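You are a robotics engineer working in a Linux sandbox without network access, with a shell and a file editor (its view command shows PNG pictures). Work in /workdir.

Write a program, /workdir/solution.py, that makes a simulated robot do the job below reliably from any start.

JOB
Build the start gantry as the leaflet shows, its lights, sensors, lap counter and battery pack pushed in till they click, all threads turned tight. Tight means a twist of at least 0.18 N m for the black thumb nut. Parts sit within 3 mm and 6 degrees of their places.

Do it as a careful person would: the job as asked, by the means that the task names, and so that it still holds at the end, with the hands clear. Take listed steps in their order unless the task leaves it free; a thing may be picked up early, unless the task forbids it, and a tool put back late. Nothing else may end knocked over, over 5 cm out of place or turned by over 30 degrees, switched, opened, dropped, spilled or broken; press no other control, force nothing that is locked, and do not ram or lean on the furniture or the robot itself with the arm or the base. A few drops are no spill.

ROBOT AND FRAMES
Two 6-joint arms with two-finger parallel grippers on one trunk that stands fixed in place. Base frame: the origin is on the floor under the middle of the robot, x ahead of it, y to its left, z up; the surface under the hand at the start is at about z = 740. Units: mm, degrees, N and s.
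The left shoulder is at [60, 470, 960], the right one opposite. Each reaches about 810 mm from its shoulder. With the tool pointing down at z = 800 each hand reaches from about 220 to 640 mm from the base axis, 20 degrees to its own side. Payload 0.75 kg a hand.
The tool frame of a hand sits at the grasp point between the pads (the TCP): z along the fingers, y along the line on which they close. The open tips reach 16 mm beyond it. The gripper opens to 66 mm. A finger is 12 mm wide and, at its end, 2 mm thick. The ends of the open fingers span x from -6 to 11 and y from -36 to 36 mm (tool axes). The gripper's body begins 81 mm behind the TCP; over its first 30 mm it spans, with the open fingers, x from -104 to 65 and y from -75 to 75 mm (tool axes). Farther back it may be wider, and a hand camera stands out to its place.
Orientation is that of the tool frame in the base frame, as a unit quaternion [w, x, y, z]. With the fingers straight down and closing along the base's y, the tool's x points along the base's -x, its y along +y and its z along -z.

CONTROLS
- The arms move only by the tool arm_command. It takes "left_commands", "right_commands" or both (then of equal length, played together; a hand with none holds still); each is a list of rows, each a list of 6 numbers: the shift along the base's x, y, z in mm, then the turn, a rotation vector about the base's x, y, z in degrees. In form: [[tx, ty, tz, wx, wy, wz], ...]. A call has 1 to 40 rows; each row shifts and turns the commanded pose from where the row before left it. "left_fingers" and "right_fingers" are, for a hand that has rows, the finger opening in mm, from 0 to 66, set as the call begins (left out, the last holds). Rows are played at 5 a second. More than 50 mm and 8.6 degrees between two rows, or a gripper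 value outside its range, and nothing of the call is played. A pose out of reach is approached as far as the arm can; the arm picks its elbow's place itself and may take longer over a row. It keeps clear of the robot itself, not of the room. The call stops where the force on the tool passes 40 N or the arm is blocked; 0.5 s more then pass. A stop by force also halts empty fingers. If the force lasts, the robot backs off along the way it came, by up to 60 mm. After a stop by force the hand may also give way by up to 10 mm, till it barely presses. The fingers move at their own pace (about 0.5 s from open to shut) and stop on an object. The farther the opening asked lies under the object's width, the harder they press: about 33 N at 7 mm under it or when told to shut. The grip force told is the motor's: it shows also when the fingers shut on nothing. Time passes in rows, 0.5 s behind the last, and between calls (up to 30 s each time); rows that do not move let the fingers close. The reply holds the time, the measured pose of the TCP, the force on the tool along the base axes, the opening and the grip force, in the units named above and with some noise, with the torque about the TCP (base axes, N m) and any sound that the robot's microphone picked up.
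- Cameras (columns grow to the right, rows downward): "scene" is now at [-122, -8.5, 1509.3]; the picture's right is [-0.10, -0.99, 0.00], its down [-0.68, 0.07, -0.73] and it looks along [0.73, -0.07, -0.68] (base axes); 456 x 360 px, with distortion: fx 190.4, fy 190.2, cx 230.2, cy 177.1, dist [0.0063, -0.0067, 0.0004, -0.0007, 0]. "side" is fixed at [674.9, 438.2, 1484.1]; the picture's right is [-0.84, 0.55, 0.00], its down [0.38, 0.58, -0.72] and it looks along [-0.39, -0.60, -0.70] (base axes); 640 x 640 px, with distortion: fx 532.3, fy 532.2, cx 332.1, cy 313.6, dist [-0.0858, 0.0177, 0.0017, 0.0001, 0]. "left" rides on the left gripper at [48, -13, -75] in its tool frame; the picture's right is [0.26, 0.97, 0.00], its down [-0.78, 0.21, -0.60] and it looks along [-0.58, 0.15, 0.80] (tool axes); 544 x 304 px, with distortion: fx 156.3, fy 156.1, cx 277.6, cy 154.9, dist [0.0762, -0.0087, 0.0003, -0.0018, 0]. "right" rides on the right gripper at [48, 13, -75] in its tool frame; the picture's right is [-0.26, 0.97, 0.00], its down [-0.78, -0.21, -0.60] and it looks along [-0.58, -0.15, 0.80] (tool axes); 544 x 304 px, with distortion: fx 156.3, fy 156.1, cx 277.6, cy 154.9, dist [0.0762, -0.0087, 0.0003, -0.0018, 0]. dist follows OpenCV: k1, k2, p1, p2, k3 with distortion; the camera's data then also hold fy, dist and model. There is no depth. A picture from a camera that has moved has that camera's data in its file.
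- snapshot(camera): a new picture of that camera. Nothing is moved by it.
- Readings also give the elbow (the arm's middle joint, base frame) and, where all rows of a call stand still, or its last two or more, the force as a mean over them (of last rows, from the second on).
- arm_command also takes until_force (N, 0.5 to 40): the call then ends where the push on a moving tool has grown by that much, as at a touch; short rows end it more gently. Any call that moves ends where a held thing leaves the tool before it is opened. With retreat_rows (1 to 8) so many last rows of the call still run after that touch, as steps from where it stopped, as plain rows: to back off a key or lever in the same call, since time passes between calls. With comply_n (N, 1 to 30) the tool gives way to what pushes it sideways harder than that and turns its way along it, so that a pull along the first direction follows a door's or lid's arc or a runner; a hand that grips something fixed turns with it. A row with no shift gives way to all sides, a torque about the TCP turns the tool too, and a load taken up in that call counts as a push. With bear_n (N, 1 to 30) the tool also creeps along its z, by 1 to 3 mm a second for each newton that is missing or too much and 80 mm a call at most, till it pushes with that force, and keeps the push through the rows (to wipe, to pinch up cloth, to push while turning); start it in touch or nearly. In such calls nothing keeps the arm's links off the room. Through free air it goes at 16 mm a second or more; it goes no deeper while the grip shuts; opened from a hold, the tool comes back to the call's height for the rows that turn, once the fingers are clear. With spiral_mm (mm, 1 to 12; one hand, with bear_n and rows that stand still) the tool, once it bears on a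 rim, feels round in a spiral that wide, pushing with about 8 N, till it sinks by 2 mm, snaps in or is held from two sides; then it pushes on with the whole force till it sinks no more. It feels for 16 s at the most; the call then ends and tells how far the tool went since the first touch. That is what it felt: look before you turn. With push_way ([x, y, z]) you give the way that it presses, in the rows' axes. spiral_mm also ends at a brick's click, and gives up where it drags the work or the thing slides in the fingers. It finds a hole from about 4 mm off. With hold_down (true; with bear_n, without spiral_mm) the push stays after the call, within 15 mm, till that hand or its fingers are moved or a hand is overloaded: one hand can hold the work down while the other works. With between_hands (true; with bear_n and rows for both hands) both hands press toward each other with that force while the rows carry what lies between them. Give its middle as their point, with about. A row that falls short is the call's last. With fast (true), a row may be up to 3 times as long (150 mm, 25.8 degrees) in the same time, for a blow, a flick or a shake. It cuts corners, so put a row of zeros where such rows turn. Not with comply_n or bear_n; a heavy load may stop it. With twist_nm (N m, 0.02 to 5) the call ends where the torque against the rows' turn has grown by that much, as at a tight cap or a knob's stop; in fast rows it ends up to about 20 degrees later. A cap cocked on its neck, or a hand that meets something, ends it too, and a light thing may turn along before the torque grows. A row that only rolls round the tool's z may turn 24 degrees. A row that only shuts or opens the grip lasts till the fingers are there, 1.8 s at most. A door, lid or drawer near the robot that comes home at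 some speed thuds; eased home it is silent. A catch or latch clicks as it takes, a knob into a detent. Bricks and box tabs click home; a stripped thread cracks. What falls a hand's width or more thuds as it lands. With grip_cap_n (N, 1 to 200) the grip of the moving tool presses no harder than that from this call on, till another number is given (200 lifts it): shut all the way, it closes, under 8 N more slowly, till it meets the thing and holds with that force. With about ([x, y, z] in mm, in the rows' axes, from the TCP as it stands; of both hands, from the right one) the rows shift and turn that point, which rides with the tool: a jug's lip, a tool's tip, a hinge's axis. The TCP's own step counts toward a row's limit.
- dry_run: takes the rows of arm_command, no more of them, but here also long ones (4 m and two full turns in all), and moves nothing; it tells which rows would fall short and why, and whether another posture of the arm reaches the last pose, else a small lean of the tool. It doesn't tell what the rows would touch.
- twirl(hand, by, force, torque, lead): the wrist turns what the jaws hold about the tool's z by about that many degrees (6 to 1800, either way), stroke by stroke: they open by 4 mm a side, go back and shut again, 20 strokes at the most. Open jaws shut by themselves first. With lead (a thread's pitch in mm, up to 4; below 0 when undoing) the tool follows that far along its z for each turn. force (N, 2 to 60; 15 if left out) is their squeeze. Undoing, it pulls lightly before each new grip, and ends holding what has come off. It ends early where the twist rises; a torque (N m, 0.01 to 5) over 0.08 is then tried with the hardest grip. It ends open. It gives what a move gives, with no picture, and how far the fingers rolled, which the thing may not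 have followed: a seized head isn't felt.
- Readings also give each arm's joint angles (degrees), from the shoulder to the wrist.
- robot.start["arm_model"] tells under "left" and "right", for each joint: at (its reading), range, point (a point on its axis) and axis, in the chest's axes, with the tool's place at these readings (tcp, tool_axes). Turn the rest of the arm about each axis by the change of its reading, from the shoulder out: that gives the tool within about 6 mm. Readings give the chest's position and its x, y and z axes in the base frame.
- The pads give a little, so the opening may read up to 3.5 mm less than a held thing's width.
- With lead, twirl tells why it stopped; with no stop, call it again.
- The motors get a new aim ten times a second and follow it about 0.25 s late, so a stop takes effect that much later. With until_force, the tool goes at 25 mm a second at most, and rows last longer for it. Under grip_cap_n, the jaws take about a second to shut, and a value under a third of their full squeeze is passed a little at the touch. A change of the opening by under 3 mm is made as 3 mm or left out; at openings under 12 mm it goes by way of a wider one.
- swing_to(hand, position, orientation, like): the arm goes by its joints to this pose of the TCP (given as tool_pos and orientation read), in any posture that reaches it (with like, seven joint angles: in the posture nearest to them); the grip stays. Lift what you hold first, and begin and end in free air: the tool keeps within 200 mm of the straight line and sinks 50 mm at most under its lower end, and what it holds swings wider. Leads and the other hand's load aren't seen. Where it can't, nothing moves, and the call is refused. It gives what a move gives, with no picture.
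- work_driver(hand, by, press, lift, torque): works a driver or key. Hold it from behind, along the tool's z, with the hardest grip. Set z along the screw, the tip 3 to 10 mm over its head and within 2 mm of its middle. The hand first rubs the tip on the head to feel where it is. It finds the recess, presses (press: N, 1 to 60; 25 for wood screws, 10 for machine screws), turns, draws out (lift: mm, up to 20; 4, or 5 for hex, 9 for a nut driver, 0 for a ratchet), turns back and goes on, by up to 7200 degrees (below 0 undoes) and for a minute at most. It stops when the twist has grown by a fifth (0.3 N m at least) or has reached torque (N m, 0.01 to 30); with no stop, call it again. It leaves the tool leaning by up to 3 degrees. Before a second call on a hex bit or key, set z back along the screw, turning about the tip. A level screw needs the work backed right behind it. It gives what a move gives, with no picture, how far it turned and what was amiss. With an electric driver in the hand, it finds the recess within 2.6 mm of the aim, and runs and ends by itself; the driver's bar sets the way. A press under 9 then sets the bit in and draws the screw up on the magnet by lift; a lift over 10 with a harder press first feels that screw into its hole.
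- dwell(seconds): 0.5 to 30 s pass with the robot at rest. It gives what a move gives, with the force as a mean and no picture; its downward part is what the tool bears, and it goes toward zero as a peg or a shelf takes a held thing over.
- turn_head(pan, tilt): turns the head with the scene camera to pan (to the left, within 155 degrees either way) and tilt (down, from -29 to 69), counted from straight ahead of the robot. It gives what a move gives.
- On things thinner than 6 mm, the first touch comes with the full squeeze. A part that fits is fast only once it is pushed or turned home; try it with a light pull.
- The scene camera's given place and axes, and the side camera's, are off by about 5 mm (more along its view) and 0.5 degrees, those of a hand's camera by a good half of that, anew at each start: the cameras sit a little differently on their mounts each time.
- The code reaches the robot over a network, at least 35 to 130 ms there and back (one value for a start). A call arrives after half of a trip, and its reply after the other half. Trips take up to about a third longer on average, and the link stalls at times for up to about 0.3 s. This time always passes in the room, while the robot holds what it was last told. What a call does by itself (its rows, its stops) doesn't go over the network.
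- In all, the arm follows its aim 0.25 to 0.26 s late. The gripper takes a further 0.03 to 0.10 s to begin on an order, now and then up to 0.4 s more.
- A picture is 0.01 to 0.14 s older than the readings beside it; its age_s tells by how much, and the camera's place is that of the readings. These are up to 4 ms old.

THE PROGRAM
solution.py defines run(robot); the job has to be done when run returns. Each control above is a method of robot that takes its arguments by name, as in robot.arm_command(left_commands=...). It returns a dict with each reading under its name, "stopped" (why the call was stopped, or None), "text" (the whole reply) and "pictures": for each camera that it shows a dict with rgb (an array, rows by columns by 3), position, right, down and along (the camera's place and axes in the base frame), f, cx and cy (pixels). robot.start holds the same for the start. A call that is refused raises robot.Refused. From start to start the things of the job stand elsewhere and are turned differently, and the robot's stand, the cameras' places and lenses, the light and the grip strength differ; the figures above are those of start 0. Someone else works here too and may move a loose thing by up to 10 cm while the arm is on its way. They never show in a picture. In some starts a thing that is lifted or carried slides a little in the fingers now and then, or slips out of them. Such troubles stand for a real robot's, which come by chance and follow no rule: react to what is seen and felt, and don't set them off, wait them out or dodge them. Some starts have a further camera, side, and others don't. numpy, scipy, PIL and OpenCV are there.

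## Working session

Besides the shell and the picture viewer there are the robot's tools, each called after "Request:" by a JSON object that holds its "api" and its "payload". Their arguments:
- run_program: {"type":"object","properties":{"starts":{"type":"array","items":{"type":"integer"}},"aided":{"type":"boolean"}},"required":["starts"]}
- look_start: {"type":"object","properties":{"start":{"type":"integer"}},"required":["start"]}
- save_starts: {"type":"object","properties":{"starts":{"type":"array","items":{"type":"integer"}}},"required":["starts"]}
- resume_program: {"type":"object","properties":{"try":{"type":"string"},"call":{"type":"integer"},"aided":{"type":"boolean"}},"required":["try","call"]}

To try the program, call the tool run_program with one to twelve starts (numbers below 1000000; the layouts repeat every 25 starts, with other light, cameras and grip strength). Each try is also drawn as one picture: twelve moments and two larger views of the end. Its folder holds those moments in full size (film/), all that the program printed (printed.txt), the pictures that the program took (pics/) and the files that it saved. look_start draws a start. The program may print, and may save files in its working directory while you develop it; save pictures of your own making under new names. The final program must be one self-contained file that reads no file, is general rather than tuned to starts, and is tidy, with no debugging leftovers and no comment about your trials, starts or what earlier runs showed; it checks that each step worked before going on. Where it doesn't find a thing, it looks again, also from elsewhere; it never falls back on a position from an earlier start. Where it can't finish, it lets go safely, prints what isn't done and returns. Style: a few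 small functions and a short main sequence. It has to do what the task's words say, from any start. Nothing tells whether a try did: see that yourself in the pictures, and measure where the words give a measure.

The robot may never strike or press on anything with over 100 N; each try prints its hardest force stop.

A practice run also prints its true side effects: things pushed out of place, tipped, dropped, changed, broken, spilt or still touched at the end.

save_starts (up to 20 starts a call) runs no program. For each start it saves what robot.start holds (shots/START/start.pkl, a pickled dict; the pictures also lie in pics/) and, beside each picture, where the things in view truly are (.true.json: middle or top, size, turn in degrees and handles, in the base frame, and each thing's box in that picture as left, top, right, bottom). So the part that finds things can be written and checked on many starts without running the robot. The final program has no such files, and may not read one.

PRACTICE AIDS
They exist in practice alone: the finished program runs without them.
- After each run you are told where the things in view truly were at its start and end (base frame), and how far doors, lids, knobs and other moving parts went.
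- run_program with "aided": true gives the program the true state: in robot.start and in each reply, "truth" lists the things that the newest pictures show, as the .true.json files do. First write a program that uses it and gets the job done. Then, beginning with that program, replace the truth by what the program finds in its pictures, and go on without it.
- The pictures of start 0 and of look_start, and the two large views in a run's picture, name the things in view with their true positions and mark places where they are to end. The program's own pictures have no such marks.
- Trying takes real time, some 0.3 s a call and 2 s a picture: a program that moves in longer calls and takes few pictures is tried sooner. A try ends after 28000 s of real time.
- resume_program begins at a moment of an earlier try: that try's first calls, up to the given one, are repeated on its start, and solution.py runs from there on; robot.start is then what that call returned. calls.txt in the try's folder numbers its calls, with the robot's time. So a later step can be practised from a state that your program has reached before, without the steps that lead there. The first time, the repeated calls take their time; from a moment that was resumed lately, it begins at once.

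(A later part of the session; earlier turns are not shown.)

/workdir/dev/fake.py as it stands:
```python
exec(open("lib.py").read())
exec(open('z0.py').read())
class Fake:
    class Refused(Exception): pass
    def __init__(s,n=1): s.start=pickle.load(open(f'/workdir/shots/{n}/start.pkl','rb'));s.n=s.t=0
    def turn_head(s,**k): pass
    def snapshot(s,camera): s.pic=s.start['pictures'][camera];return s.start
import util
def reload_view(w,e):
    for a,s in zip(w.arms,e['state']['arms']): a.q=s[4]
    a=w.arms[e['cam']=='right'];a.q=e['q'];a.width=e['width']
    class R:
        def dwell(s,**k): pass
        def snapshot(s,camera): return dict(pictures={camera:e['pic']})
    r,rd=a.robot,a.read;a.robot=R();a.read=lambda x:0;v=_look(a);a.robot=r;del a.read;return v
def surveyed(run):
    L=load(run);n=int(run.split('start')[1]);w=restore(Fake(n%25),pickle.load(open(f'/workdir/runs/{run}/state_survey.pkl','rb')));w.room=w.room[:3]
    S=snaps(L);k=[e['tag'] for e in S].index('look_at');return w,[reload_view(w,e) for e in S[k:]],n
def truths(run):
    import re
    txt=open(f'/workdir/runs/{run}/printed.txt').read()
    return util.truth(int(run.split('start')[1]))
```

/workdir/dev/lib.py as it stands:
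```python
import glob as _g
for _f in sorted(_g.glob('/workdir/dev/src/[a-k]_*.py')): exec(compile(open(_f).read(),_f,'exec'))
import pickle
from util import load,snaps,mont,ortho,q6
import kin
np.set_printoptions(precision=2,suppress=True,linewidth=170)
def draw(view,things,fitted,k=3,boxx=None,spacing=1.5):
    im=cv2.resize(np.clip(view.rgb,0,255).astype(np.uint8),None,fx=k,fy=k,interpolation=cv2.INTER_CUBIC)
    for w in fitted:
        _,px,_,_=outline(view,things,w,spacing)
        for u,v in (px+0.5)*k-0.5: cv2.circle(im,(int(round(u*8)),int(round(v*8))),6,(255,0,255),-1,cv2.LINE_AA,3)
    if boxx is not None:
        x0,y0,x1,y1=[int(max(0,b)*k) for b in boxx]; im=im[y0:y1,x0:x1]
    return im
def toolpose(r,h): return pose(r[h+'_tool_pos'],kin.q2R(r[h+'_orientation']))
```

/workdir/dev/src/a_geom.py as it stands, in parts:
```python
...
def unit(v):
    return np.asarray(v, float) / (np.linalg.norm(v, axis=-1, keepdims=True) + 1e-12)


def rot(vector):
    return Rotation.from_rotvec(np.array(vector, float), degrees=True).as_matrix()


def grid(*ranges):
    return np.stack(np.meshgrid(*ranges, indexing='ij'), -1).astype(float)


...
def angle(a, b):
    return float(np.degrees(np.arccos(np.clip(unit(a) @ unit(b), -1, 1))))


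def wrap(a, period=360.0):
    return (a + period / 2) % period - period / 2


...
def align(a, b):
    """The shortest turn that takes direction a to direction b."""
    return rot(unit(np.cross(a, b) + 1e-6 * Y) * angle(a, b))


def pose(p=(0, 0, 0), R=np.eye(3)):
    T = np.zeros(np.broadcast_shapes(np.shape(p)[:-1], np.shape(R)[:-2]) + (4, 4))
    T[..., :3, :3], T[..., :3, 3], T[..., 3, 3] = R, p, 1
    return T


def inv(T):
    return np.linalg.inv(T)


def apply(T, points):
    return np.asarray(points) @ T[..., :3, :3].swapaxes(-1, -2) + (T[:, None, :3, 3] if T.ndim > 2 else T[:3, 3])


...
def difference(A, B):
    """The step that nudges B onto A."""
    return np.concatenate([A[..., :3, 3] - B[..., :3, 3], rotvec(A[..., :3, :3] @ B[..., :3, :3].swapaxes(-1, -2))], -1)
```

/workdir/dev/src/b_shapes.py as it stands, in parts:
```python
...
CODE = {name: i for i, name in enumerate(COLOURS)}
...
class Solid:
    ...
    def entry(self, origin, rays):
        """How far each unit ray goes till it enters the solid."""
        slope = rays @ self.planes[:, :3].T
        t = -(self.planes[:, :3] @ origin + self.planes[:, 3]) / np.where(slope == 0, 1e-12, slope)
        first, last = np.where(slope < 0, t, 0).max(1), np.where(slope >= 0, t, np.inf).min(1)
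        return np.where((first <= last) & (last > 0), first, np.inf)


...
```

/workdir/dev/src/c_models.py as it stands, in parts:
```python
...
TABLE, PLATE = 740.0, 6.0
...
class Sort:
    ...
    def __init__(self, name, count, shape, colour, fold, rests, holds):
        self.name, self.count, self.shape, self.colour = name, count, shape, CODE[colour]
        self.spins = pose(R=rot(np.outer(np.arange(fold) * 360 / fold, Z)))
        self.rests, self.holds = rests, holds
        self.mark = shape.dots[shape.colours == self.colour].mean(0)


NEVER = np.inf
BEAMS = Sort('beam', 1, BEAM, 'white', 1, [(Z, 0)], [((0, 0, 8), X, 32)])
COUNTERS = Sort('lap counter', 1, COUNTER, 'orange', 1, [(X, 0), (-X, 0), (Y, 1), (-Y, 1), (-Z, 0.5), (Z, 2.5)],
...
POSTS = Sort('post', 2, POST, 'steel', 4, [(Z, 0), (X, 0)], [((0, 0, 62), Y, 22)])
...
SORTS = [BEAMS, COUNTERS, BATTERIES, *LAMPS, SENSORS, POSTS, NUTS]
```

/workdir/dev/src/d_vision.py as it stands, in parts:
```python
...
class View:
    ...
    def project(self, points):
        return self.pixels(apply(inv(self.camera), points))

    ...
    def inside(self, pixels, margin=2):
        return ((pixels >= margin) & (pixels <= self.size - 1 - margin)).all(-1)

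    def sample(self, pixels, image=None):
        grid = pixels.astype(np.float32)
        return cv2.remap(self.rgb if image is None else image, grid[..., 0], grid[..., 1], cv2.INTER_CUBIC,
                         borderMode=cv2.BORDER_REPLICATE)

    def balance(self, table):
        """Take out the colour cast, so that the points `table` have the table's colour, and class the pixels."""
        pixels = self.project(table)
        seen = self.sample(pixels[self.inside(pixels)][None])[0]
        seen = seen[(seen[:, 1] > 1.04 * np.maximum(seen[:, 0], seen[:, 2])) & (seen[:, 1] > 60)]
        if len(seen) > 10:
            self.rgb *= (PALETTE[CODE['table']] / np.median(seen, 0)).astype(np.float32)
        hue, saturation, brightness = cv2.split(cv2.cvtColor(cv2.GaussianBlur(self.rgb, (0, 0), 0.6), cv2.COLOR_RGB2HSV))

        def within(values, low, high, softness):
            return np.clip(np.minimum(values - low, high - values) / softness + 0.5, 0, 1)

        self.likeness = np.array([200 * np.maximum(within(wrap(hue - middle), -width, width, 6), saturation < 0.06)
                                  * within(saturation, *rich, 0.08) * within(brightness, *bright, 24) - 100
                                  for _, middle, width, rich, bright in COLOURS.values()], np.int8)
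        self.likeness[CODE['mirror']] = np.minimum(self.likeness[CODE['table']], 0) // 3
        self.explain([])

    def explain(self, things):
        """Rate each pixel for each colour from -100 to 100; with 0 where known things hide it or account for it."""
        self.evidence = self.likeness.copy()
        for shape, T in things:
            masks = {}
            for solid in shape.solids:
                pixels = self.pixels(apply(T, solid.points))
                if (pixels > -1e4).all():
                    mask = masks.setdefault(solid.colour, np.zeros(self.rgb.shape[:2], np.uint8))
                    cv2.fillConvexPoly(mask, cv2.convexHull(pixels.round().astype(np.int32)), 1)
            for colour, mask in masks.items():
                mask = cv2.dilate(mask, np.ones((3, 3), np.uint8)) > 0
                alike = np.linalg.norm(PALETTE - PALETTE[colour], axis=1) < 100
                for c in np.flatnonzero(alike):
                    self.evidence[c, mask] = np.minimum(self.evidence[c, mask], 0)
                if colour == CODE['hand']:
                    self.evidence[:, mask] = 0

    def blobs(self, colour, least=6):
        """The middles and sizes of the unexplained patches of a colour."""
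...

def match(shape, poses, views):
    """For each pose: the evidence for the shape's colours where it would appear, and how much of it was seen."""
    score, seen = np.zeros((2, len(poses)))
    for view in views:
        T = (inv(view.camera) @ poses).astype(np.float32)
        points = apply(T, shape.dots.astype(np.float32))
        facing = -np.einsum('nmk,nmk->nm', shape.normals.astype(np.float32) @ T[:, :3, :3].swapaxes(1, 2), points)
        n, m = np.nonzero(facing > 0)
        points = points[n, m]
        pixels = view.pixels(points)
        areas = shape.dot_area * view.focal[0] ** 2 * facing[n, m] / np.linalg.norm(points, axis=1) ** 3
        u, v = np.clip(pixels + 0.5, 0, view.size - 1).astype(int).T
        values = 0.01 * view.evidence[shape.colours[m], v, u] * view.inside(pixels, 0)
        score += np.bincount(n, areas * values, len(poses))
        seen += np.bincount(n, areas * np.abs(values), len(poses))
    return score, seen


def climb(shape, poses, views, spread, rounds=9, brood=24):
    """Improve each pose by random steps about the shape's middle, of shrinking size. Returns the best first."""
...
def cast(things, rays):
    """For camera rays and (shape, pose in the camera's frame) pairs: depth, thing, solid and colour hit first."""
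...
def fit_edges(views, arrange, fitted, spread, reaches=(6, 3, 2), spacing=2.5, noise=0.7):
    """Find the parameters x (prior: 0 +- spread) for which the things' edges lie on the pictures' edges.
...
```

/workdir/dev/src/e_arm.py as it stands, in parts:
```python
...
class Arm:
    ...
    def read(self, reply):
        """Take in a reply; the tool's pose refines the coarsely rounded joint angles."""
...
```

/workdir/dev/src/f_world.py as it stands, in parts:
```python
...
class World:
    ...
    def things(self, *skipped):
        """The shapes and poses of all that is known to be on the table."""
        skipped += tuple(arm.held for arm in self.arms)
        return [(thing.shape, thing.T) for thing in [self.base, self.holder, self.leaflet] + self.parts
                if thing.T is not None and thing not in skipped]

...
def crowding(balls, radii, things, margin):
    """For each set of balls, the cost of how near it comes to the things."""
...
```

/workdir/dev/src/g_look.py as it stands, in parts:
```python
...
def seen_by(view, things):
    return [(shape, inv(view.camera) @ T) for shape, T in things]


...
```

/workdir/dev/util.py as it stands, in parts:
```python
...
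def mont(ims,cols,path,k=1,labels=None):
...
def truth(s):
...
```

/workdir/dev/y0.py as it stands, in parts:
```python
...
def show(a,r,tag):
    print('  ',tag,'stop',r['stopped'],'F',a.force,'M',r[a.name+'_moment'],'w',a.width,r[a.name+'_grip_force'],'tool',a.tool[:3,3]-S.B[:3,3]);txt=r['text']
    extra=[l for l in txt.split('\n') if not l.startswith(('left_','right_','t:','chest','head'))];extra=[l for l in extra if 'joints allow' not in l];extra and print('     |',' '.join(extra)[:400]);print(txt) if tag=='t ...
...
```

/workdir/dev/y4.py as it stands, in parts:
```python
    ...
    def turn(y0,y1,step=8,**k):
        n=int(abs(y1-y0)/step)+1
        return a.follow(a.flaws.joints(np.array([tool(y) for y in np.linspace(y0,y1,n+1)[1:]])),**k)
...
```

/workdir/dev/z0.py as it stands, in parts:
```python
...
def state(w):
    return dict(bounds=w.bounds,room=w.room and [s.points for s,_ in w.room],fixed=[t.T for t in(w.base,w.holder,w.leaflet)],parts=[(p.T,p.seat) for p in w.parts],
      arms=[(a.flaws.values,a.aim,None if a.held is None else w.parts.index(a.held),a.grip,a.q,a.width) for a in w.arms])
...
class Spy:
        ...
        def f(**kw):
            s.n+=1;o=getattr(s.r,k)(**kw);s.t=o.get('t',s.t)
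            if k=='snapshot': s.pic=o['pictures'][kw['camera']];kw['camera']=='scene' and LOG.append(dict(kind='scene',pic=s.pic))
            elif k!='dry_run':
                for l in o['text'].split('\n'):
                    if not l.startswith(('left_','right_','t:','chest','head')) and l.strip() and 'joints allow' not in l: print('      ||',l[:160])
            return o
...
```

View /workdir/v/a.png

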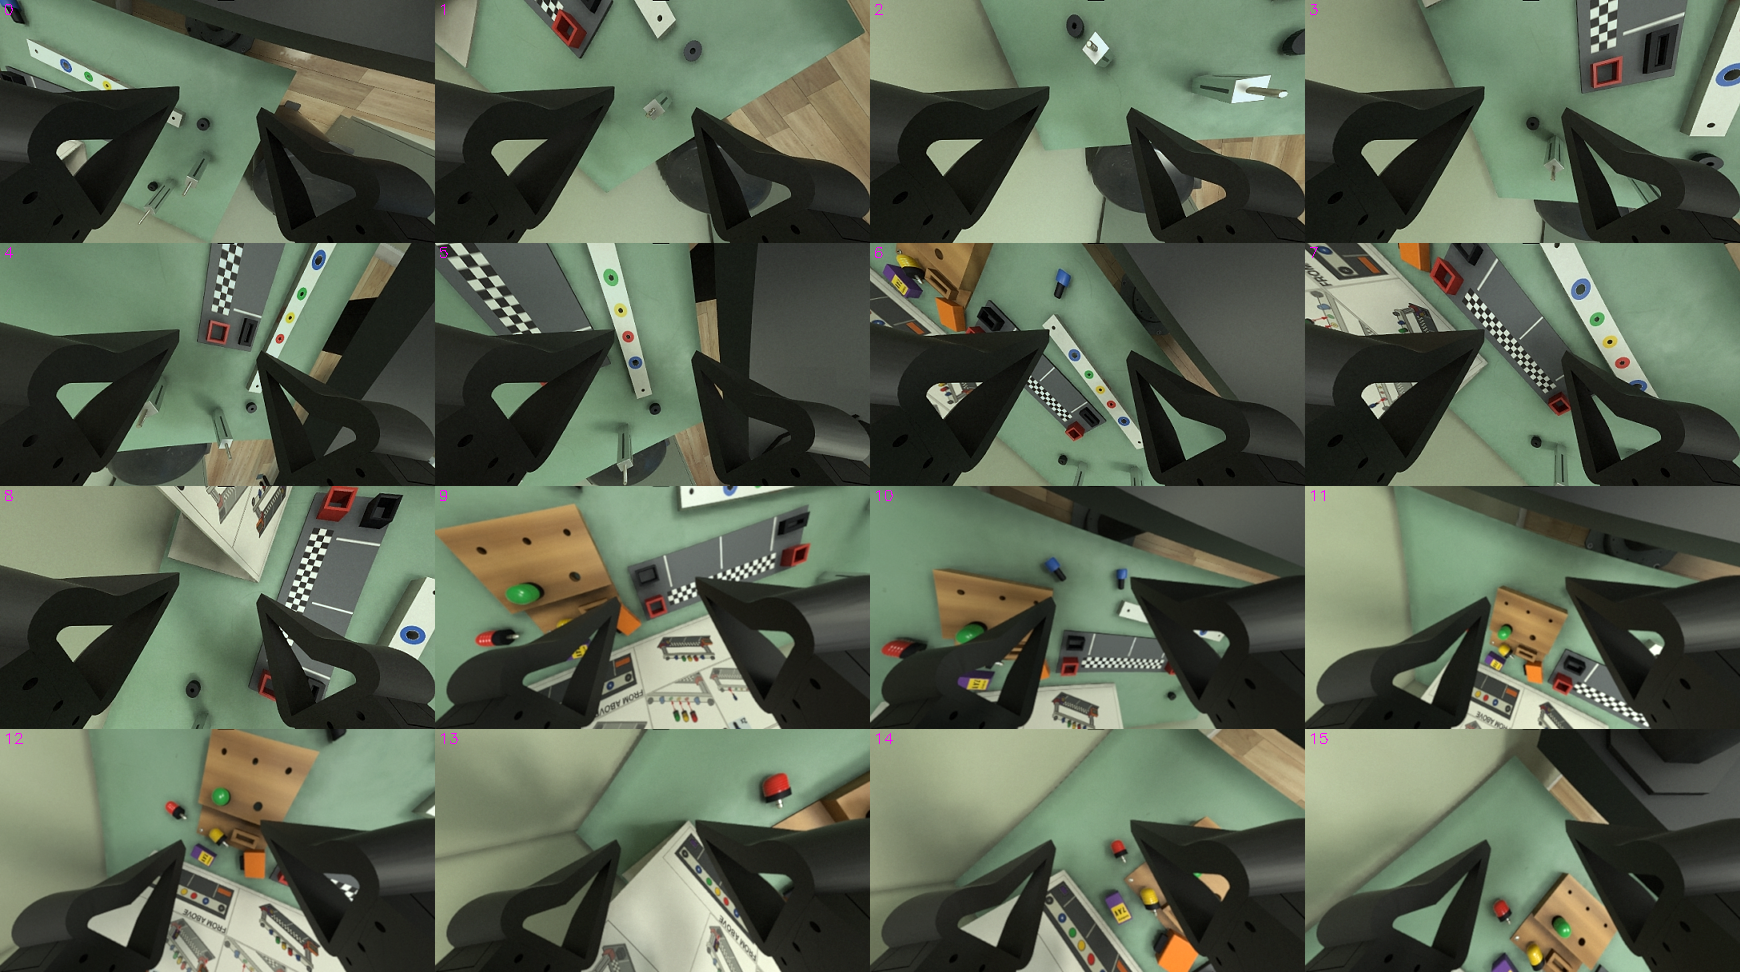

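```bash
cd /workdir/dev; python - <<'E'
s=open('src/d_vision.py').read()
a=s.index("    def explain(");b=s.index("def match(")
s=s[:a]+'''    def explain(self, things):
        """Rate each pixel for each colour from -100 to 100; with 0 where known things hide it or account for it."""
        self.evidence = self.likeness.copy()
        for shape, T in things:
            masks = {}
            for solid in shape.solids:
                pixels = self.pixels(apply(T, solid.points))
                if (pixels > -1e4).all():
                    mask = masks.setdefault(solid.colour, np.zeros(self.rgb.shape[:2], np.uint8))
                    cv2.fillConvexPoly(mask, cv2.convexHull(pixels.round().astype(np.int32)), 1)
            for colour, mask in masks.items():
                mask = cv2.dilate(mask, np.ones((3, 3), np.uint8))
                for image in self.evidence[:CODE['red']] if colour < CODE['red'] else self.evidence[colour:colour + 1]:
                    image[(mask > 0) & (image > 0)] = 0
                if colour == CODE['hand']:
                    self.evidence[:, mask > 0] = 0


'''+s[b:]
open('src/d_vision.py','w').write(s)
s=open('src/c_models.py').read()
s=s.replace("BEAM, 'white', 1","BEAM, 'yellow', 1")
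open('src/c_models.py','w').write(s)
E
cat > src/h_find.py <<'E'


# ---------------------------------------------------------------- finding the parts

def fit(world, things, views, frame, spread, reaches=(4, 3, 2), others=()):
    """The motion that lays the things' edges on the pictures' (spread about the frame), and how well they agree."""
    others = world.things(*things) + list(others)
    backdrops = [seen_by(view, others) + view.fingers for view in views]

    def motion(x):
        return frame @ pose(x[:3], rot(x[3:])) @ inv(frame)

    def arrange(x):
        moved = [(thing.shape, motion(x) @ thing.T) for thing in things]
        return [seen_by(view, moved) + backdrop for view, backdrop in zip(views, backdrops)]

    x, _, counts = fit_edges(views, arrange, range(len(things)), spread, reaches, 2.0)
    return motion(x), counts.prod(1).sum() / (counts[:, 0].sum() + 8)


def resting(shape, turns, point, place):
    """Poses with these turns on the table, the shape's point over the place."""
    lowest = (shape.points @ turns.swapaxes(-1, -2))[..., 2].min(-1)
    return pose((place - turns @ point) * [1, 1, 0] + np.multiply.outer(TABLE - lowest, Z), turns)


def rests(sort, step):
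    """The turns in which a part may lie or stand, and the cost of setting it down so."""
    turns, costs = [], []
    for up, cost in sort.rests:
        yaws = np.arange(0, 360 / len(sort.spins) if abs(up[2]) == 1 else 360, step)
        turns += list(rot(np.outer(yaws, Z)) @ align(up, Z))
        costs += [cost] * len(yaws)
    return np.array(turns), np.array(costs)


def gatherings(world, sort, views, low, high):
    """Places between two corners where the pictures agree on a small patch of the sort's colour, the best first."""
    heights = np.unique(apply(resting(sort.shape, rests(sort, 360)[0], sort.mark, np.zeros(3)), [sort.mark])[:, 0, 2] // 6 * 6 + 3)
    places = grid(np.arange(low[0], high[0], 4), np.arange(low[1], high[1], 4), np.union1d(heights, [TABLE + 31, TABLE + 45]))
    votes = np.zeros(places.shape[:3], np.float32)
    for view in views:
        image, pixels = np.float32(view.evidence[sort.colour]), view.project(places).reshape(len(places), -1, 2)
        votes += (view.sample(pixels, np.maximum(image, 0.3 * image)) * view.inside(pixels)).reshape(votes.shape)
    votes = cv2.GaussianBlur(votes, (0, 0), 1) - cv2.GaussianBlur(np.maximum(votes, 0), (0, 0), 5)
    behind, aside, _ = np.moveaxis(apply(inv(world.leaflet.T), places), -1, 0)
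    votes[(behind > 0) & (np.abs(aside) < 210)] = 0
    found = []
    while len(found) < 5 and votes.max() > 8:
        found.append(places.reshape(-1, 3)[votes.argmax()])
        votes[np.linalg.norm((places - found[-1])[..., :2], axis=-1) < 22] = 0
    return found


def clearest(views, place, count):
    """The views that show a place from nearest."""
    views = [view for view in views if view.inside(view.project(place), 8)
             and np.isinf(cast(view.fingers, unit(apply(inv(view.camera), [place])))[0][0])]
    return sorted(views, key=lambda view: np.linalg.norm(view.camera[:3, 3] - place))[:count]


def propped(world, part, T):
    """Whether a part at this pose may rest on something other than the table."""
    props = [(thing.shape, thing.T) for thing in (world.holder, world.base)]
    props += [(other.shape, other.T) for other in world.parts if other.sort is BEAMS and other is not part and other.T is not None]
    feet = apply(T, part.shape.dots[::8]) * [1, 1, 0] + (TABLE + 2) * Z
    return crowding(feet[None], np.zeros(len(feet)), props, 2.0)[0] > 0


def polish(world, part, T, views):
    """A pose near T that fits the pictures' edges, and how well it does."""
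    sort, free = part.sort, propped(world, part, T)
    if len(sort.spins) > 4 and angle(T[:3, 2], Z) % 170 > 10:
        T = T @ sort.spins[(T @ sort.spins)[:, 2, 0].argmax()]
    if not free:
        up = max((up for up, _ in sort.rests), key=lambda up: T[2, :3] @ up)
        T = resting(part.shape, align(T[:3, :3] @ up, Z) @ T[:3, :3], sort.mark, apply(T, sort.mark))
    known, part.T = part.T, T
    motion, agreement = fit(world, [part], views, pose(apply(T, sort.mark)), [3, 3, 3, 6, 6, 6] if free else [3, 3, 1, 0.6, 0.6, 6])
    part.T = known
    return motion @ T, agreement


def locate(world, part, place, views):
    """The pose that best explains the pictures with the part's colour at about this place, and its quality."""
    sort, views = part.sort, clearest(views, place, 4)
    if not views:
        return 0, None
    turns = rests(sort, 5 if sort is BEAMS else 15)[0]
    poses, spread = resting(part.shape, turns, sort.mark, place), [4, 4, 0, 0, 0, 8]
    if propped(world, part, poses[0]) and sort not in (BEAMS, POSTS):
        poses, spread = np.vstack([poses, pose(place - turns @ sort.mark, turns)]), [4, 4, 4, 10, 10, 10]
    scores, starts = match(part.shape, poses, views)[0], []
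    while len(starts) < 5 and np.isfinite(scores.max()):
        starts.append(poses[scores.argmax()])
        alike = (poses[:, :3, 2] @ starts[-1][:3, 2] > 0.8) & ((poses[:, :3, 0] @ starts[-1][:3, 0] > 0.9) | (len(sort.spins) > 4))
        scores[alike] = -np.inf
    results = [polish(world, part, T, views) for T in climb(part.shape, np.array(starts), views, spread, 8, 16)[:3]]
    scores, seen = match(part.shape, np.array([T for T, _ in results]), views)
    qualities = [agreement + 0.5 * score / (seen.max() + 20) for (_, agreement), score in zip(results, scores)]
    return max(qualities), results[int(np.argmax(qualities))][0]


def search(world, parts, views, low, high):
    """Give the parts the poses that the pictures show between two corners; None to those that they don't show."""
    for part in parts:
        part.T = None
    for sort in SORTS:
        sought = [part for part in parts if part.sort is sort]
        if not sought:
            continue
        for view in views:
            view.explain(seen_by(view, world.things()) + view.fingers)
        found = []
        for place in gatherings(world, sort, views, low, high):
            if sum(quality > 0.95 for quality, _ in found) < len(sought):
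                found.append(locate(world, sought[0], place, views))
        DEBUG.append((sort.name, [(round(float(q), 2), T) for q, T in found]))
        for quality, T in sorted(found, key=lambda entry: -entry[0]):
            taken = [p for p in world.parts if p.T is not None and quality > 0 and
                     np.linalg.norm(apply(p.T, p.shape.middle) - apply(T, sort.shape.middle)) < 16]
            if sought and quality > 0.55 and not taken:
                sought.pop().T = T


def place_fixtures(world, views):
    """Fit the holder and the leaflet to the hands' pictures."""
    for thing in (world.holder, world.leaflet):
        near = clearest(views, thing.T[:3, 3] + 20 * Z, 5)
        motion, agreement = fit(world, [thing], near, pose(thing.T[:3, 3]), [10, 15, 0.3, 0.1, 0.1, 3], (12, 6, 3))
        DEBUG.append(('fixture', agreement, difference(motion @ thing.T, thing.T)))
        if agreement > 0.4:
            thing.T = motion @ thing.T
DEBUG = []
E
cat > t30.py <<'E'
exec(open("fake.py").read())
import sys
NAMES={'gantry beam':'beam','gantry post':'post','black thumb nut':'thumb nut','red start light':'red light','yellow start light':'yellow light','green start light':'green light'}
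for run in sys.argv[1:]:
    w,V,n=surveyed('019_start'+run);t=time.process_time();DEBUG.clear()
    place_fixtures(w,V);t1=time.process_time()-t
    low,high=w.bounds.copy();low[0]=max(low[0],180)
    search(w,w.parts,V,low,high);tr=util.truth(n);b=[x for x in tr if x['name']=='start line base'][0]['centre'];M=pose([b[0],b[1],740])@inv(w.base.T)
    print(run,'cpu %.1f %.1f'%(t1,time.process_time()-t),[(round(d[1],2),d[2][[0,1,5]].round().tolist()) for d in DEBUG[:2]]);out=[]
    for name,found in DEBUG[2:]:
        C=np.array([x['centre'] for x in tr if NAMES.get(x['name'],x['name'])==name]+[[0,0,0]]);sort=[s for s in SORTS if s.name==name][0];s=name[:4]+':'
        for q,T in found:
            if T is None: continue
            e=np.linalg.norm(C-apply(M@T,sort.shape.middle),axis=1).min();used=any(p.T is T for p in w.parts)
            s+=' %.2f(%.0f)'%(q,e) if used else ' [%.2f]'%q if e>10 else ' [%.2f ok!]'%q
            if used and e>3.5: s+='!!'
        out.append(s+' MISSING'*sum(p.T is None and p.sort is sort for p in w.parts))
    print('   ',' | '.join(out));pickle.dump(state(w),open(f'/workdir/runs/019_start{run}/state_found.pkl','wb'))
E
(python t30.py 100 101 102 103 104 105 > /tmp/a.txt 2>&1 &  python t30.py 107 109 111 112 113 116 > /tmp/b.txt 2>&1; wait); cat /tmp/a.txt /tmp/b.txt
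```

```text
100 cpu 0.4 26.2 [(np.float64(0.29), [-1.0, 4.0, -2.0]), (np.float64(0.4), [-2.0, 0.0, -0.0])]
    beam: [-0.39] 1.09(1) | lap : [0.50] [0.34] 0.72(2) [-0.11] [0.16 ok!] | batt: [0.29] [-0.04] [-0.10] [0.29] [-0.38] MISSING | red : 1.24(1) | yell: 1.01(1) | gree: 1.02(3) | lane: 1.11(1) [0.91 ok!] [-0.34] 1.20(1) | post: [0.17] [0.17] [0.22] [0.09] [0.17] MISSING MISSING | thum: 1.27(4)!! 1.04(0)
101 cpu 0.6 32.6 [(np.float64(0.3), [-7.0, -1.0, 1.0]), (np.float64(0.68), [-4.0, 5.0, -1.0])]
    beam: [-0.29] 0.95(1) [-0.15] [-0.29] | lap : [0.30 ok!] [0.47 ok!] [-0.14] [-0.09] [0.32] MISSING | batt: [0.13] [-0.20] [-0.38] MISSING | red : 0.96(3) | yell: 0.86(2) [0.13] [0.85 ok!] | gree: 0.96(2) | lane: [1.07 ok!] 0.91(3) 1.13(2) | post: [0.07] [0.10] [0.08] [0.12] [0.14] MISSING MISSING | thum: 0.96(1) 0.63(95)!! [0.39] [0.33] [0.56]
102 cpu 0.5 21.5 [(np.float64(0.31), [1.0, 0.0, 2.0]), (np.float64(0.59), [4.0, 7.0, 0.0])]
    beam: [-0.38] 1.03(1) | lap : [0.50 ok!] [0.51 ok!] [-0.18] [-0.10] [-0.10] MISSING | batt: [0.24] [-0.17] [-0.29] MISSING | red : 1.14(1) | yell: 1.09(1) | gree: 1.02(2) | lane: 0.94(1) 1.20(3) | post: [0.07] [0.05] [0.02] [0.15] [-0.06] MISSING MISSING | thum: 1.31(4)!! [0.61] 1.00(1)
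103 cpu 0.4 31.7 [(np.float64(0.39), [3.0, -6.0, 3.0]), (np.float64(0.41), [0.0, 0.0, 1.0])]
    beam: [-0.42] [-0.27] 0.78(2) [0.57 ok!] [-0.34] | lap : [0.34] [0.68 ok!] [0.21] 0.69(3) [0.54] | batt: [0.21] 0.63(1) [-0.26] [-0.01] [0.07] | red : 0.98(1) | yell: 1.09(2) | gree: 1.03(1) | lane: 1.22(1) 0.65(4)!! [0.45] | post: [0.17] [0.36] [0.21] [0.19] [0.28] MISSING MISSING | thum: 1.07(2) 0.92(2) [0.12] [0.36] [0.26]
104 cpu 0.5 28.5 [(np.float64(0.34), [2.0, 6.0, -2.0]), (np.float64(0.59), [5.0, 4.0, 1.0])]
    beam: [-0.36] [-0.38] 0.82(1) [-0.41] [-0.35] | lap : [0.31] [-0.25] 0.85(2) [0.39] [0.42] | batt: [0.24] [0.09] [0.11] [-0.23] [-0.09] MISSING | red : 1.05(3) | yell: [0.40] 1.01(2) | gree: 0.93(1) [0.42] [-0.09] [-0.33] | lane: 1.14(1) 1.22(3) | post: [0.08] [-0.04] [0.14] [0.02] [0.03] MISSING MISSING | thum: [0.91 ok!] 1.22(1) [0.50] [0.49] 0.96(2)
105 cpu 0.3 24.1 [(np.float64(0.31), [-8.0, 1.0, 4.0]), (np.float64(0.64), [1.0, 4.0, 2.0])]
    beam: 0.89(2) [-0.35] [-0.37] [-0.29] [-0.38] | lap : 0.58(8)!! [0.57 ok!] [-0.22] [0.47] [-0.05] | batt: [0.16] [-0.23] [0.13] MISSING | red : 1.05(1) | yell: 1.03(1) | gree: 0.96(1) | lane: 0.96(2) 1.27(0) | post: [0.11] 0.70(196)!! [0.01] [0.18] [0.27] MISSING | thum: 1.29(2) 1.02(2)
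107 cpu 0.7 20.6 [(np.float64(0.45), [-1.0, -2.0, -0.0]), (np.float64(0.71), [-1.0, 7.0, 2.0])]
    beam: [-0.40] 1.21(1) | lap : [0.93 ok!] 0.96(3) | batt: [0.30] [0.31] [-0.13] [0.42] MISSING | red : 0.93(835)!! | yell: [0.40] [0.32] MISSING | gree: 1.04(2) | lane: 1.10(2) 1.21(0) | post: [0.00] [0.01] [-0.24] [0.06] [-0.28] MISSING MISSING | thum: 0.99(1) 1.08(1)
109 cpu 0.3 24.3 [(np.float64(0.27), [-10.0, 1.0, 4.0]), (np.float64(0.6), [-4.0, -2.0, -0.0])]
    beam: [-0.40] 0.96(1) | lap : [0.02] [-0.24] [0.15] [-0.14] [0.15] MISSING | batt: [0.38] [0.40 ok!] [0.11] [-0.24] [-0.30] MISSING | red : 1.10(1) | yell: 1.08(1) | gree: 1.09(2) | lane: 1.28(1) 1.01(2) | post: [0.01] [0.20] [-0.01] [0.13] [-0.01] MISSING MISSING | thum: 1.32(4)!! 0.91(3) [0.16] [0.35] [0.59]
111 cpu 0.4 29.9 [(np.float64(0.33), [-1.0, 0.0, 2.0]), (np.float64(0.73), [-0.0, -22.0, 2.0])]
    beam: [-0.33] 0.93(2) [-0.19] [-0.00] [-0.27] | lap : 0.92(2) [0.90 ok!] [0.90 ok!] [0.38] [0.54 ok!] | batt: [0.52] [0.53] 1.00(2) | red : 0.91(2) [0.79 ok!] [0.01] | yell: 1.02(2) | gree: 1.06(0) | lane: 1.21(1) 0.96(3) | post: [0.25] [0.35] [0.32] [0.12] [0.29] MISSING MISSING | thum: 1.10(2) [0.30] 1.14(1)
112 cpu 0.4 27.0 [(np.float64(0.33), [-2.0, 7.0, -2.0]), (np.float64(0.62), [-2.0, 4.0, -0.0])]
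    beam: [-0.15] [-0.34] 0.99(1) | lap : [0.20 ok!] [0.17] [-0.23] [0.21] MISSING | batt: [0.14] [0.38] [-0.24] [-0.14] [0.12] MISSING | red : 1.17(1) | yell: [0.36] 1.17(0) | gree: 1.12(0) | lane: 1.31(1) 1.21(1) | post: [0.31] [0.13] [0.43] [0.10] [0.14] MISSING MISSING | thum: 1.16(1) 0.95(1)
113 cpu 0.4 23.4 [(np.float64(0.3), [-0.0, -1.0, 3.0]), (np.float64(0.64), [-1.0, 6.0, -1.0])]
    beam: [-0.40] 0.92(1) [-0.37] [-0.17] [-0.38] | lap : [-0.21] [0.95 ok!] [0.42] [0.42] 0.96(1) | batt: [0.17] [0.10] [-0.22] MISSING | red : 0.99(2) | yell: 1.01(2) | gree: 0.82(1) [0.33] [0.31] | lane: 1.08(1) 1.11(2) | post: 0.64(270)!! [0.16] [-0.15] [0.18] [0.03] MISSING | thum: 1.03(1) 1.10(0)
116 cpu 0.3 27.1 [(np.float64(0.26), [-3.0, 0.0, 3.0]), (np.float64(0.64), [-2.0, -1.0, -0.0])]
    beam: [-0.35] [-0.29] 0.98(0) | lap : [0.50] 0.93(1) [0.90 ok!] [0.91 ok!] [-0.24] | batt: [0.31] [0.43] [0.09] [0.04] [-0.30] MISSING | red : 1.06(2) | yell: 1.10(2) | gree: 0.86(2) | lane: 1.25(1) 1.18(0) | post: [0.00] [0.11] [-0.12] [0.24] [0.03] MISSING MISSING | thum: 1.38(5)!! 1.22(0)
```

```bash
cd /workdir/dev; cat > t31.py <<'E'
exec(open("fake.py").read())
import sys
name=sys.argv[1];cols=sys.argv[2].split(',');ims=[];lab=[]
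for run in sys.argv[3:]:
    w,V,n=surveyed('019_start'+run);tr=util.truth(n);b=[x for x in tr if x['name']=='start line base'][0]['centre'];M=w.base.T@inv(pose([b[0],b[1],740]))
    for v in V: v.explain(seen_by(v,w.things())+v.fingers)
    for x in [x for x in tr if x['name']==name]:
        c=apply(M,np.array(x['centre'],float))
        for v in clearest(V,c,3):
            p=v.project(c);r=int(55*156/np.linalg.norm(v.camera[:3,3]-c));g=grid(np.linspace(-r,r,130),np.linspace(-r,r,130))[...,::-1]+p
            ims.append(np.clip(v.sample(g),0,255).astype(np.uint8));ims.append(np.dstack([np.clip(v.sample(g,np.float32(v.evidence[CODE[k]]))*1.27+127,0,255) for k in cols]).astype(np.uint8));lab+=[run,'']
mont(ims,12,'../v/a.png',labels=lab)
E
python t31.py "battery pack" purple,yellow,blue 100 101 102 104 105 107 112 116; cp ../v/a.png ../v/b.png;  python t31.py "gantry post" steel,pit,mirror 100 101 102 104 107 112
```

```text
(no output)
```

View /workdir/v/b.png

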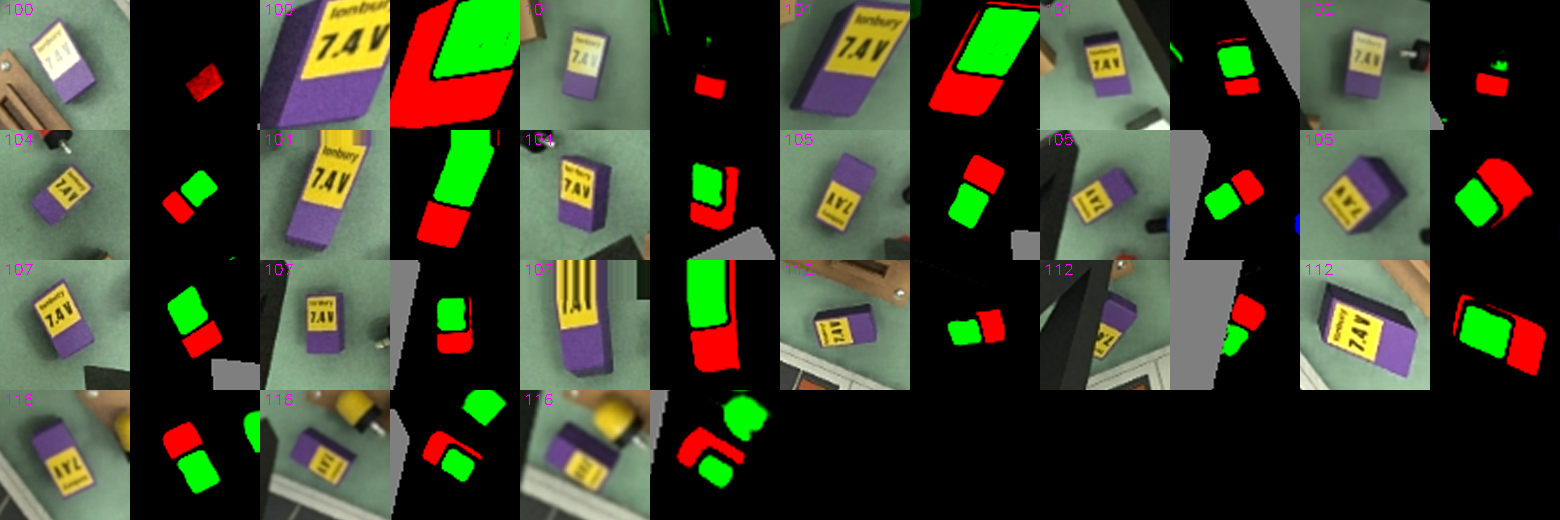

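View /workdir/v/a.png

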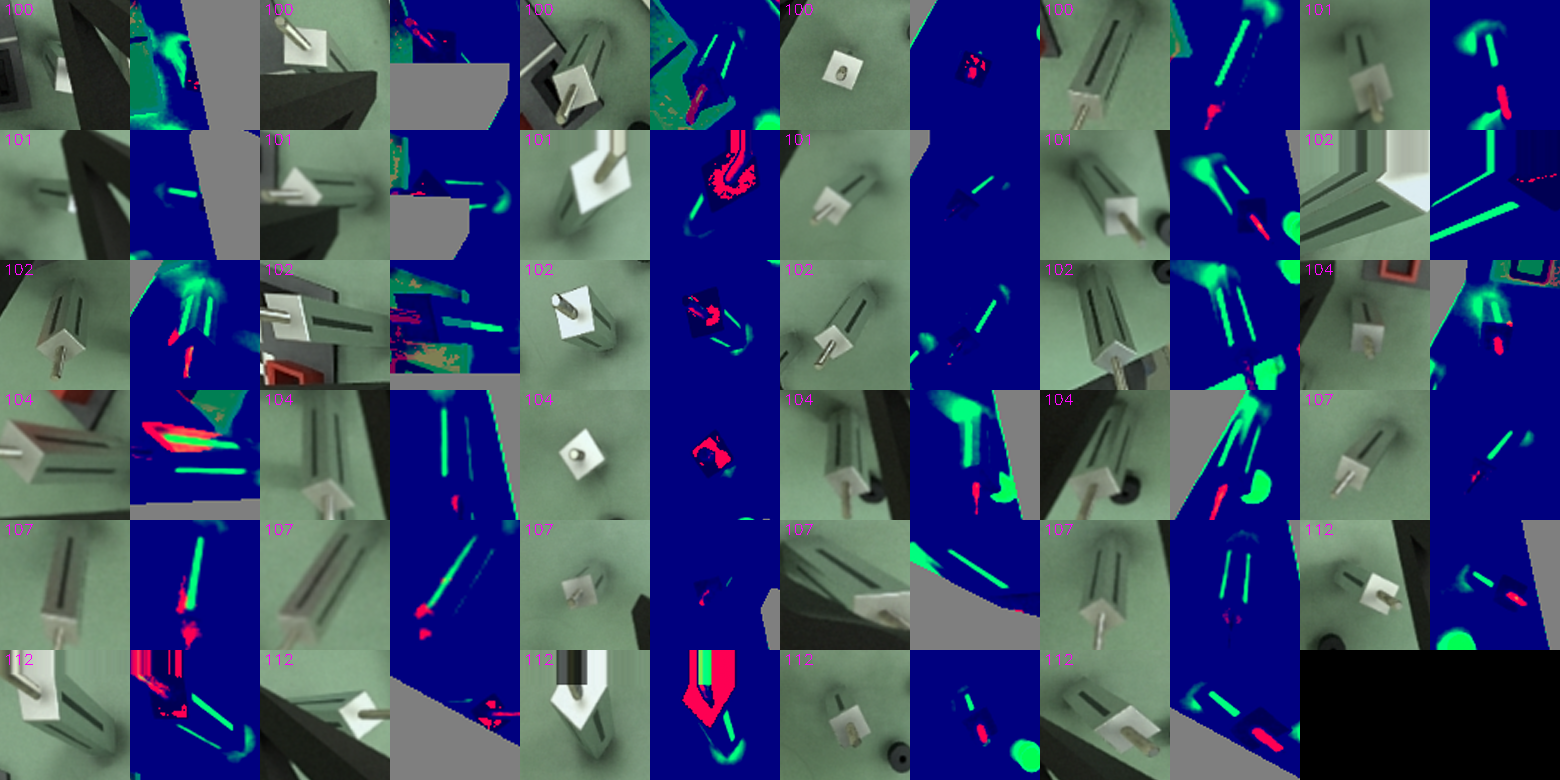

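```bash
cd /workdir/dev; python - <<'E'
s=open('src/d_vision.py').read()
s=s.replace('''        self.likeness = np.array([200 * np.maximum(within(wrap(hue - middle), -width, width, 6), saturation < 0.06)
''','''        pale = within(saturation, -1, 0.135, 0.04)
        self.likeness = np.array([200 * np.maximum(within(wrap(hue - middle), -width, width, 6), pale)
''')
open('src/d_vision.py','w').write(s)
s=open('src/c_models.py').read()
s=s.replace('''        self.mark = shape.dots[shape.colours == self.colour].mean(0)
''','''
    def marks(self, turns):
        """From the part's origin to the middle of its colour as seen from above, for each turn."""
        own = self.shape.colours == self.colour
        weights = np.maximum(turns[:, 2] @ self.shape.normals[own].T + 0.3, 1e-3)
        return np.einsum('nij,nj->ni', turns, weights @ self.shape.dots[own] / weights.sum(1, keepdims=True))
''')
open('src/c_models.py','w').write(s)
s=open('src/h_find.py').read()
a=s.index("def resting(");b=s.index("def rests(")
s=s[:a]+'''def resting(shape, turns, places):
    """Poses with these turns and their origins over these places, let down on the table."""
    lowest = (shape.points @ turns.swapaxes(-1, -2))[..., 2].min(-1)
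    return pose(places * [1, 1, 0] + np.multiply.outer(TABLE - lowest, Z), turns)


'''+s[b:]
a=s.index("def gatherings(");b=s.index("def clearest(")
s=s[:a]+'''def gatherings(world, sort, views, places, pixels):
    """Those of a grid of places where the pictures agree on a small patch of the sort's colour, the best first."""
    votes = np.zeros(places.shape[:3], np.float32)
    for view, at in zip(views, pixels):
        image = np.float32(view.evidence[sort.colour])
        votes += cv2.remap(np.maximum(image, 0.3 * image), at, None, cv2.INTER_NEAREST).reshape(votes.shape)
    votes = cv2.GaussianBlur(votes, (0, 0), 1) - cv2.GaussianBlur(np.maximum(votes, 0), (0, 0), 6)
    behind, aside, _ = np.moveaxis(apply(inv(world.leaflet.T), places), -1, 0)
    votes[((behind > 0) & (np.abs(aside) < 210)) | ((places[..., 2] > TABLE + 60) & (sort is not POSTS))] = 0
    found = []
    while len(found) < 3 + sort.count and votes.max() > 8:
        found.append(places.reshape(-1, 3)[votes.argmax()])
        votes[np.linalg.norm((places[:, :, 0] - found[-1])[..., :2], axis=-1) < 22] = 0
    return found


'''+s[b:]
s=s.replace('''        T = resting(part.shape, align(T[:3, :3] @ up, Z) @ T[:3, :3], sort.mark, apply(T, sort.mark))
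''','''        turn = align(T[:3, :3] @ up, Z) @ T[:3, :3]
        T = resting(part.shape, turn, middle - turn @ part.shape.middle)
''')
s=s.replace("    sort, free = part.sort, propped(world, part, T)\n","    sort, free, middle = part.sort, propped(world, part, T), apply(T, part.shape.middle)\n")
s=s.replace("pose(apply(T, sort.mark)), [3","pose(middle), [3")
s=s.replace("resting(part.shape, turns, sort.mark, place), [4","resting(part.shape, turns, place - sort.marks(turns)), [4")
s=s.replace("pose(place - turns @ sort.mark, turns)","pose(place - sort.marks(turns), turns)")
s=s.replace('''        part.T = None
    for sort in SORTS:''','''        part.T = None
    places = grid(np.arange(low[0], high[0], 4), np.arange(low[1], high[1], 4), TABLE + np.array([12, 19, 29, 41, 82]))
    pixels = [np.float32(view.project(places)).reshape(len(places), -1, 2) for view in views]
    for sort in SORTS:''')
s=s.replace("gatherings(world, sort, views, low, high)","gatherings(world, sort, views, places, pixels)")
open('src/h_find.py','w').write(s)
E
sed -i 's/round(d\[1\],2)/round(float(d[1]),2)/' t30.py
cat > all30.sh <<'E'
(python t30.py 100 101 102 103 104 105 > /tmp/a.txt 2>&1 &  python t30.py 107 109 111 112 113 116 > /tmp/b.txt 2>&1; wait); cat /tmp/a.txt /tmp/b.txt | sed -E 's/ \[(-[0-9.]+|0\.[0-3][0-9])\]//g'
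E
bash all30.sh
```

```text
100 cpu 0.3 22.5 [(0.29, [-1.0, 4.0, -2.0]), (0.4, [-2.0, 0.0, -0.0])]
    beam: 1.08(1) | lap : [0.47] [0.18 ok!] [0.45 ok!] [0.33 ok!] MISSING | batt: MISSING | red : 1.24(1) | yell: 1.04(1) | gree: 0.98(2) | lane: 1.12(1) 1.00(0) | post: MISSING MISSING | thum: 1.28(1) 1.04(0)
101 cpu 0.6 27.5 [(0.3, [-7.0, -1.0, 1.0]), (0.68, [-4.0, 5.0, -1.0])]
    beam: 0.95(1) | lap : [0.31 ok!] [0.44 ok!] MISSING | batt: MISSING | red : 0.99(3) | yell: 0.89(2) [0.84 ok!] | gree: 1.01(1) | lane: 1.11(2) 0.92(3) | post: 1.19(1) MISSING | thum: 0.92(1) 0.63(91)!!
102 cpu 0.4 16.8 [(0.31, [1.0, 0.0, 2.0]), (0.59, [4.0, 7.0, 0.0])]
    beam: 1.03(1) | lap : [0.52 ok!] [0.52 ok!] MISSING | batt: MISSING | red : 1.16(1) | yell: 1.13(1) | gree: 1.03(2) | lane: 0.94(1) 1.20(3) | post: MISSING MISSING | thum: 1.31(1) [0.63] 1.01(1)
103 cpu 0.4 23.4 [(0.39, [3.0, -6.0, 3.0]), (0.41, [0.0, 0.0, 1.0])]
    beam: 0.78(2) | lap : 0.67(3) [0.58 ok!] | batt: 0.66(1) | red : 1.03(1) | yell: 1.10(2) | gree: 1.06(1) | lane: 1.22(1) 0.69(3) [0.35 ok!] [0.59 ok!] | post: 0.93(2) [0.41] MISSING | thum: 1.08(2) 0.90(2)
104 cpu 0.4 22.0 [(0.34, [2.0, 6.0, -2.0]), (0.59, [5.0, 4.0, 1.0])]
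    beam: 0.82(1) | lap : 0.97(2) | batt: [0.49] MISSING | red : 1.08(3) | yell: 1.00(2) | gree: 0.93(1) [0.41] [0.89 ok!] | lane: 1.14(1) 1.19(3) | post: 1.00(1) 1.00(1) | thum: 1.03(2) 1.17(1)
105 cpu 0.5 23.1 [(0.31, [-8.0, 1.0, 4.0]), (0.64, [1.0, 4.0, 2.0])]
    beam: 0.85(2) | lap : [0.44] [0.51 ok!] MISSING | batt: MISSING | red : 1.06(1) | yell: 1.02(1) | gree: 1.01(1) | lane: 0.92(2) 1.27(0) | post: 0.94(2) MISSING | thum: 1.30(3) 1.02(2)
107 cpu 0.6 20.8 [(0.45, [-1.0, -2.0, -0.0]), (0.71, [-1.0, 7.0, 2.0])]
    beam: 1.21(1) | lap : [0.93 ok!] 0.97(3) | batt: MISSING | red : 1.12(835)!! | yell: [0.40] MISSING | gree: 1.06(2) | lane: 1.13(2) 1.22(1) | post: MISSING MISSING | thum: 0.99(1) 1.08(1)
109 cpu 0.3 20.3 [(0.27, [-10.0, 1.0, 4.0]), (0.6, [-4.0, -2.0, -0.0])]
    beam: 0.96(1) | lap : MISSING | batt: [0.42] [0.45] MISSING | red : 1.07(1) | yell: 1.07(1) | gree: 1.11(1) | lane: 1.01(1) 1.27(1) | post: 1.26(1) MISSING | thum: 1.33(1) 1.01(3)
111 cpu 0.3 21.0 [(0.33, [-1.0, 0.0, 2.0]), (0.73, [-0.0, -22.0, 2.0])]
    beam: 0.93(2) | lap : 0.91(2) [0.89 ok!] [0.90 ok!] [0.90 ok!] | batt: [0.53] [0.52] MISSING | red : 0.92(3) | yell: 1.06(2) | gree: 1.09(0) | lane: 1.24(2) 0.96(2) | post: [0.44] [0.44] MISSING MISSING | thum: 1.11(3) [0.60] 1.14(2)
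112 cpu 0.5 21.2 [(0.33, [-2.0, 7.0, -2.0]), (0.62, [-2.0, 4.0, -0.0])]
    beam: 0.99(1) | lap : [0.32 ok!] [0.30 ok!] MISSING | batt: MISSING | red : 1.20(1) | yell: 1.17(0) | gree: 1.13(0) | lane: 1.31(1) 1.21(1) | post: [0.48] 1.18(1) MISSING | thum: 1.18(1) 0.95(1) [0.56]
113 cpu 0.4 17.3 [(0.3, [-0.0, -1.0, 3.0]), (0.64, [-1.0, 6.0, -1.0])]
    beam: 0.91(1) | lap : 0.96(1) | batt: MISSING | red : 1.03(2) | yell: 1.05(2) | gree: 0.82(1) | lane: 1.08(2) 1.11(2) | post: 1.18(1) 0.57(268)!! | thum: 1.04(1) 1.09(0)
116 cpu 0.6 23.3 [(0.26, [-3.0, 0.0, 3.0]), (0.64, [-2.0, -1.0, -0.0])]
    beam: 0.98(0) | lap : [0.52] 0.93(2) [0.83 ok!] | batt: [0.43] MISSING | red : 1.08(2) | yell: 1.12(2) | gree: 0.84(2) | lane: 1.25(1) 1.17(0) | post: 0.94(2) [0.40] [0.45] MISSING | thum: 1.37(5)!! 1.18(4)!!
```

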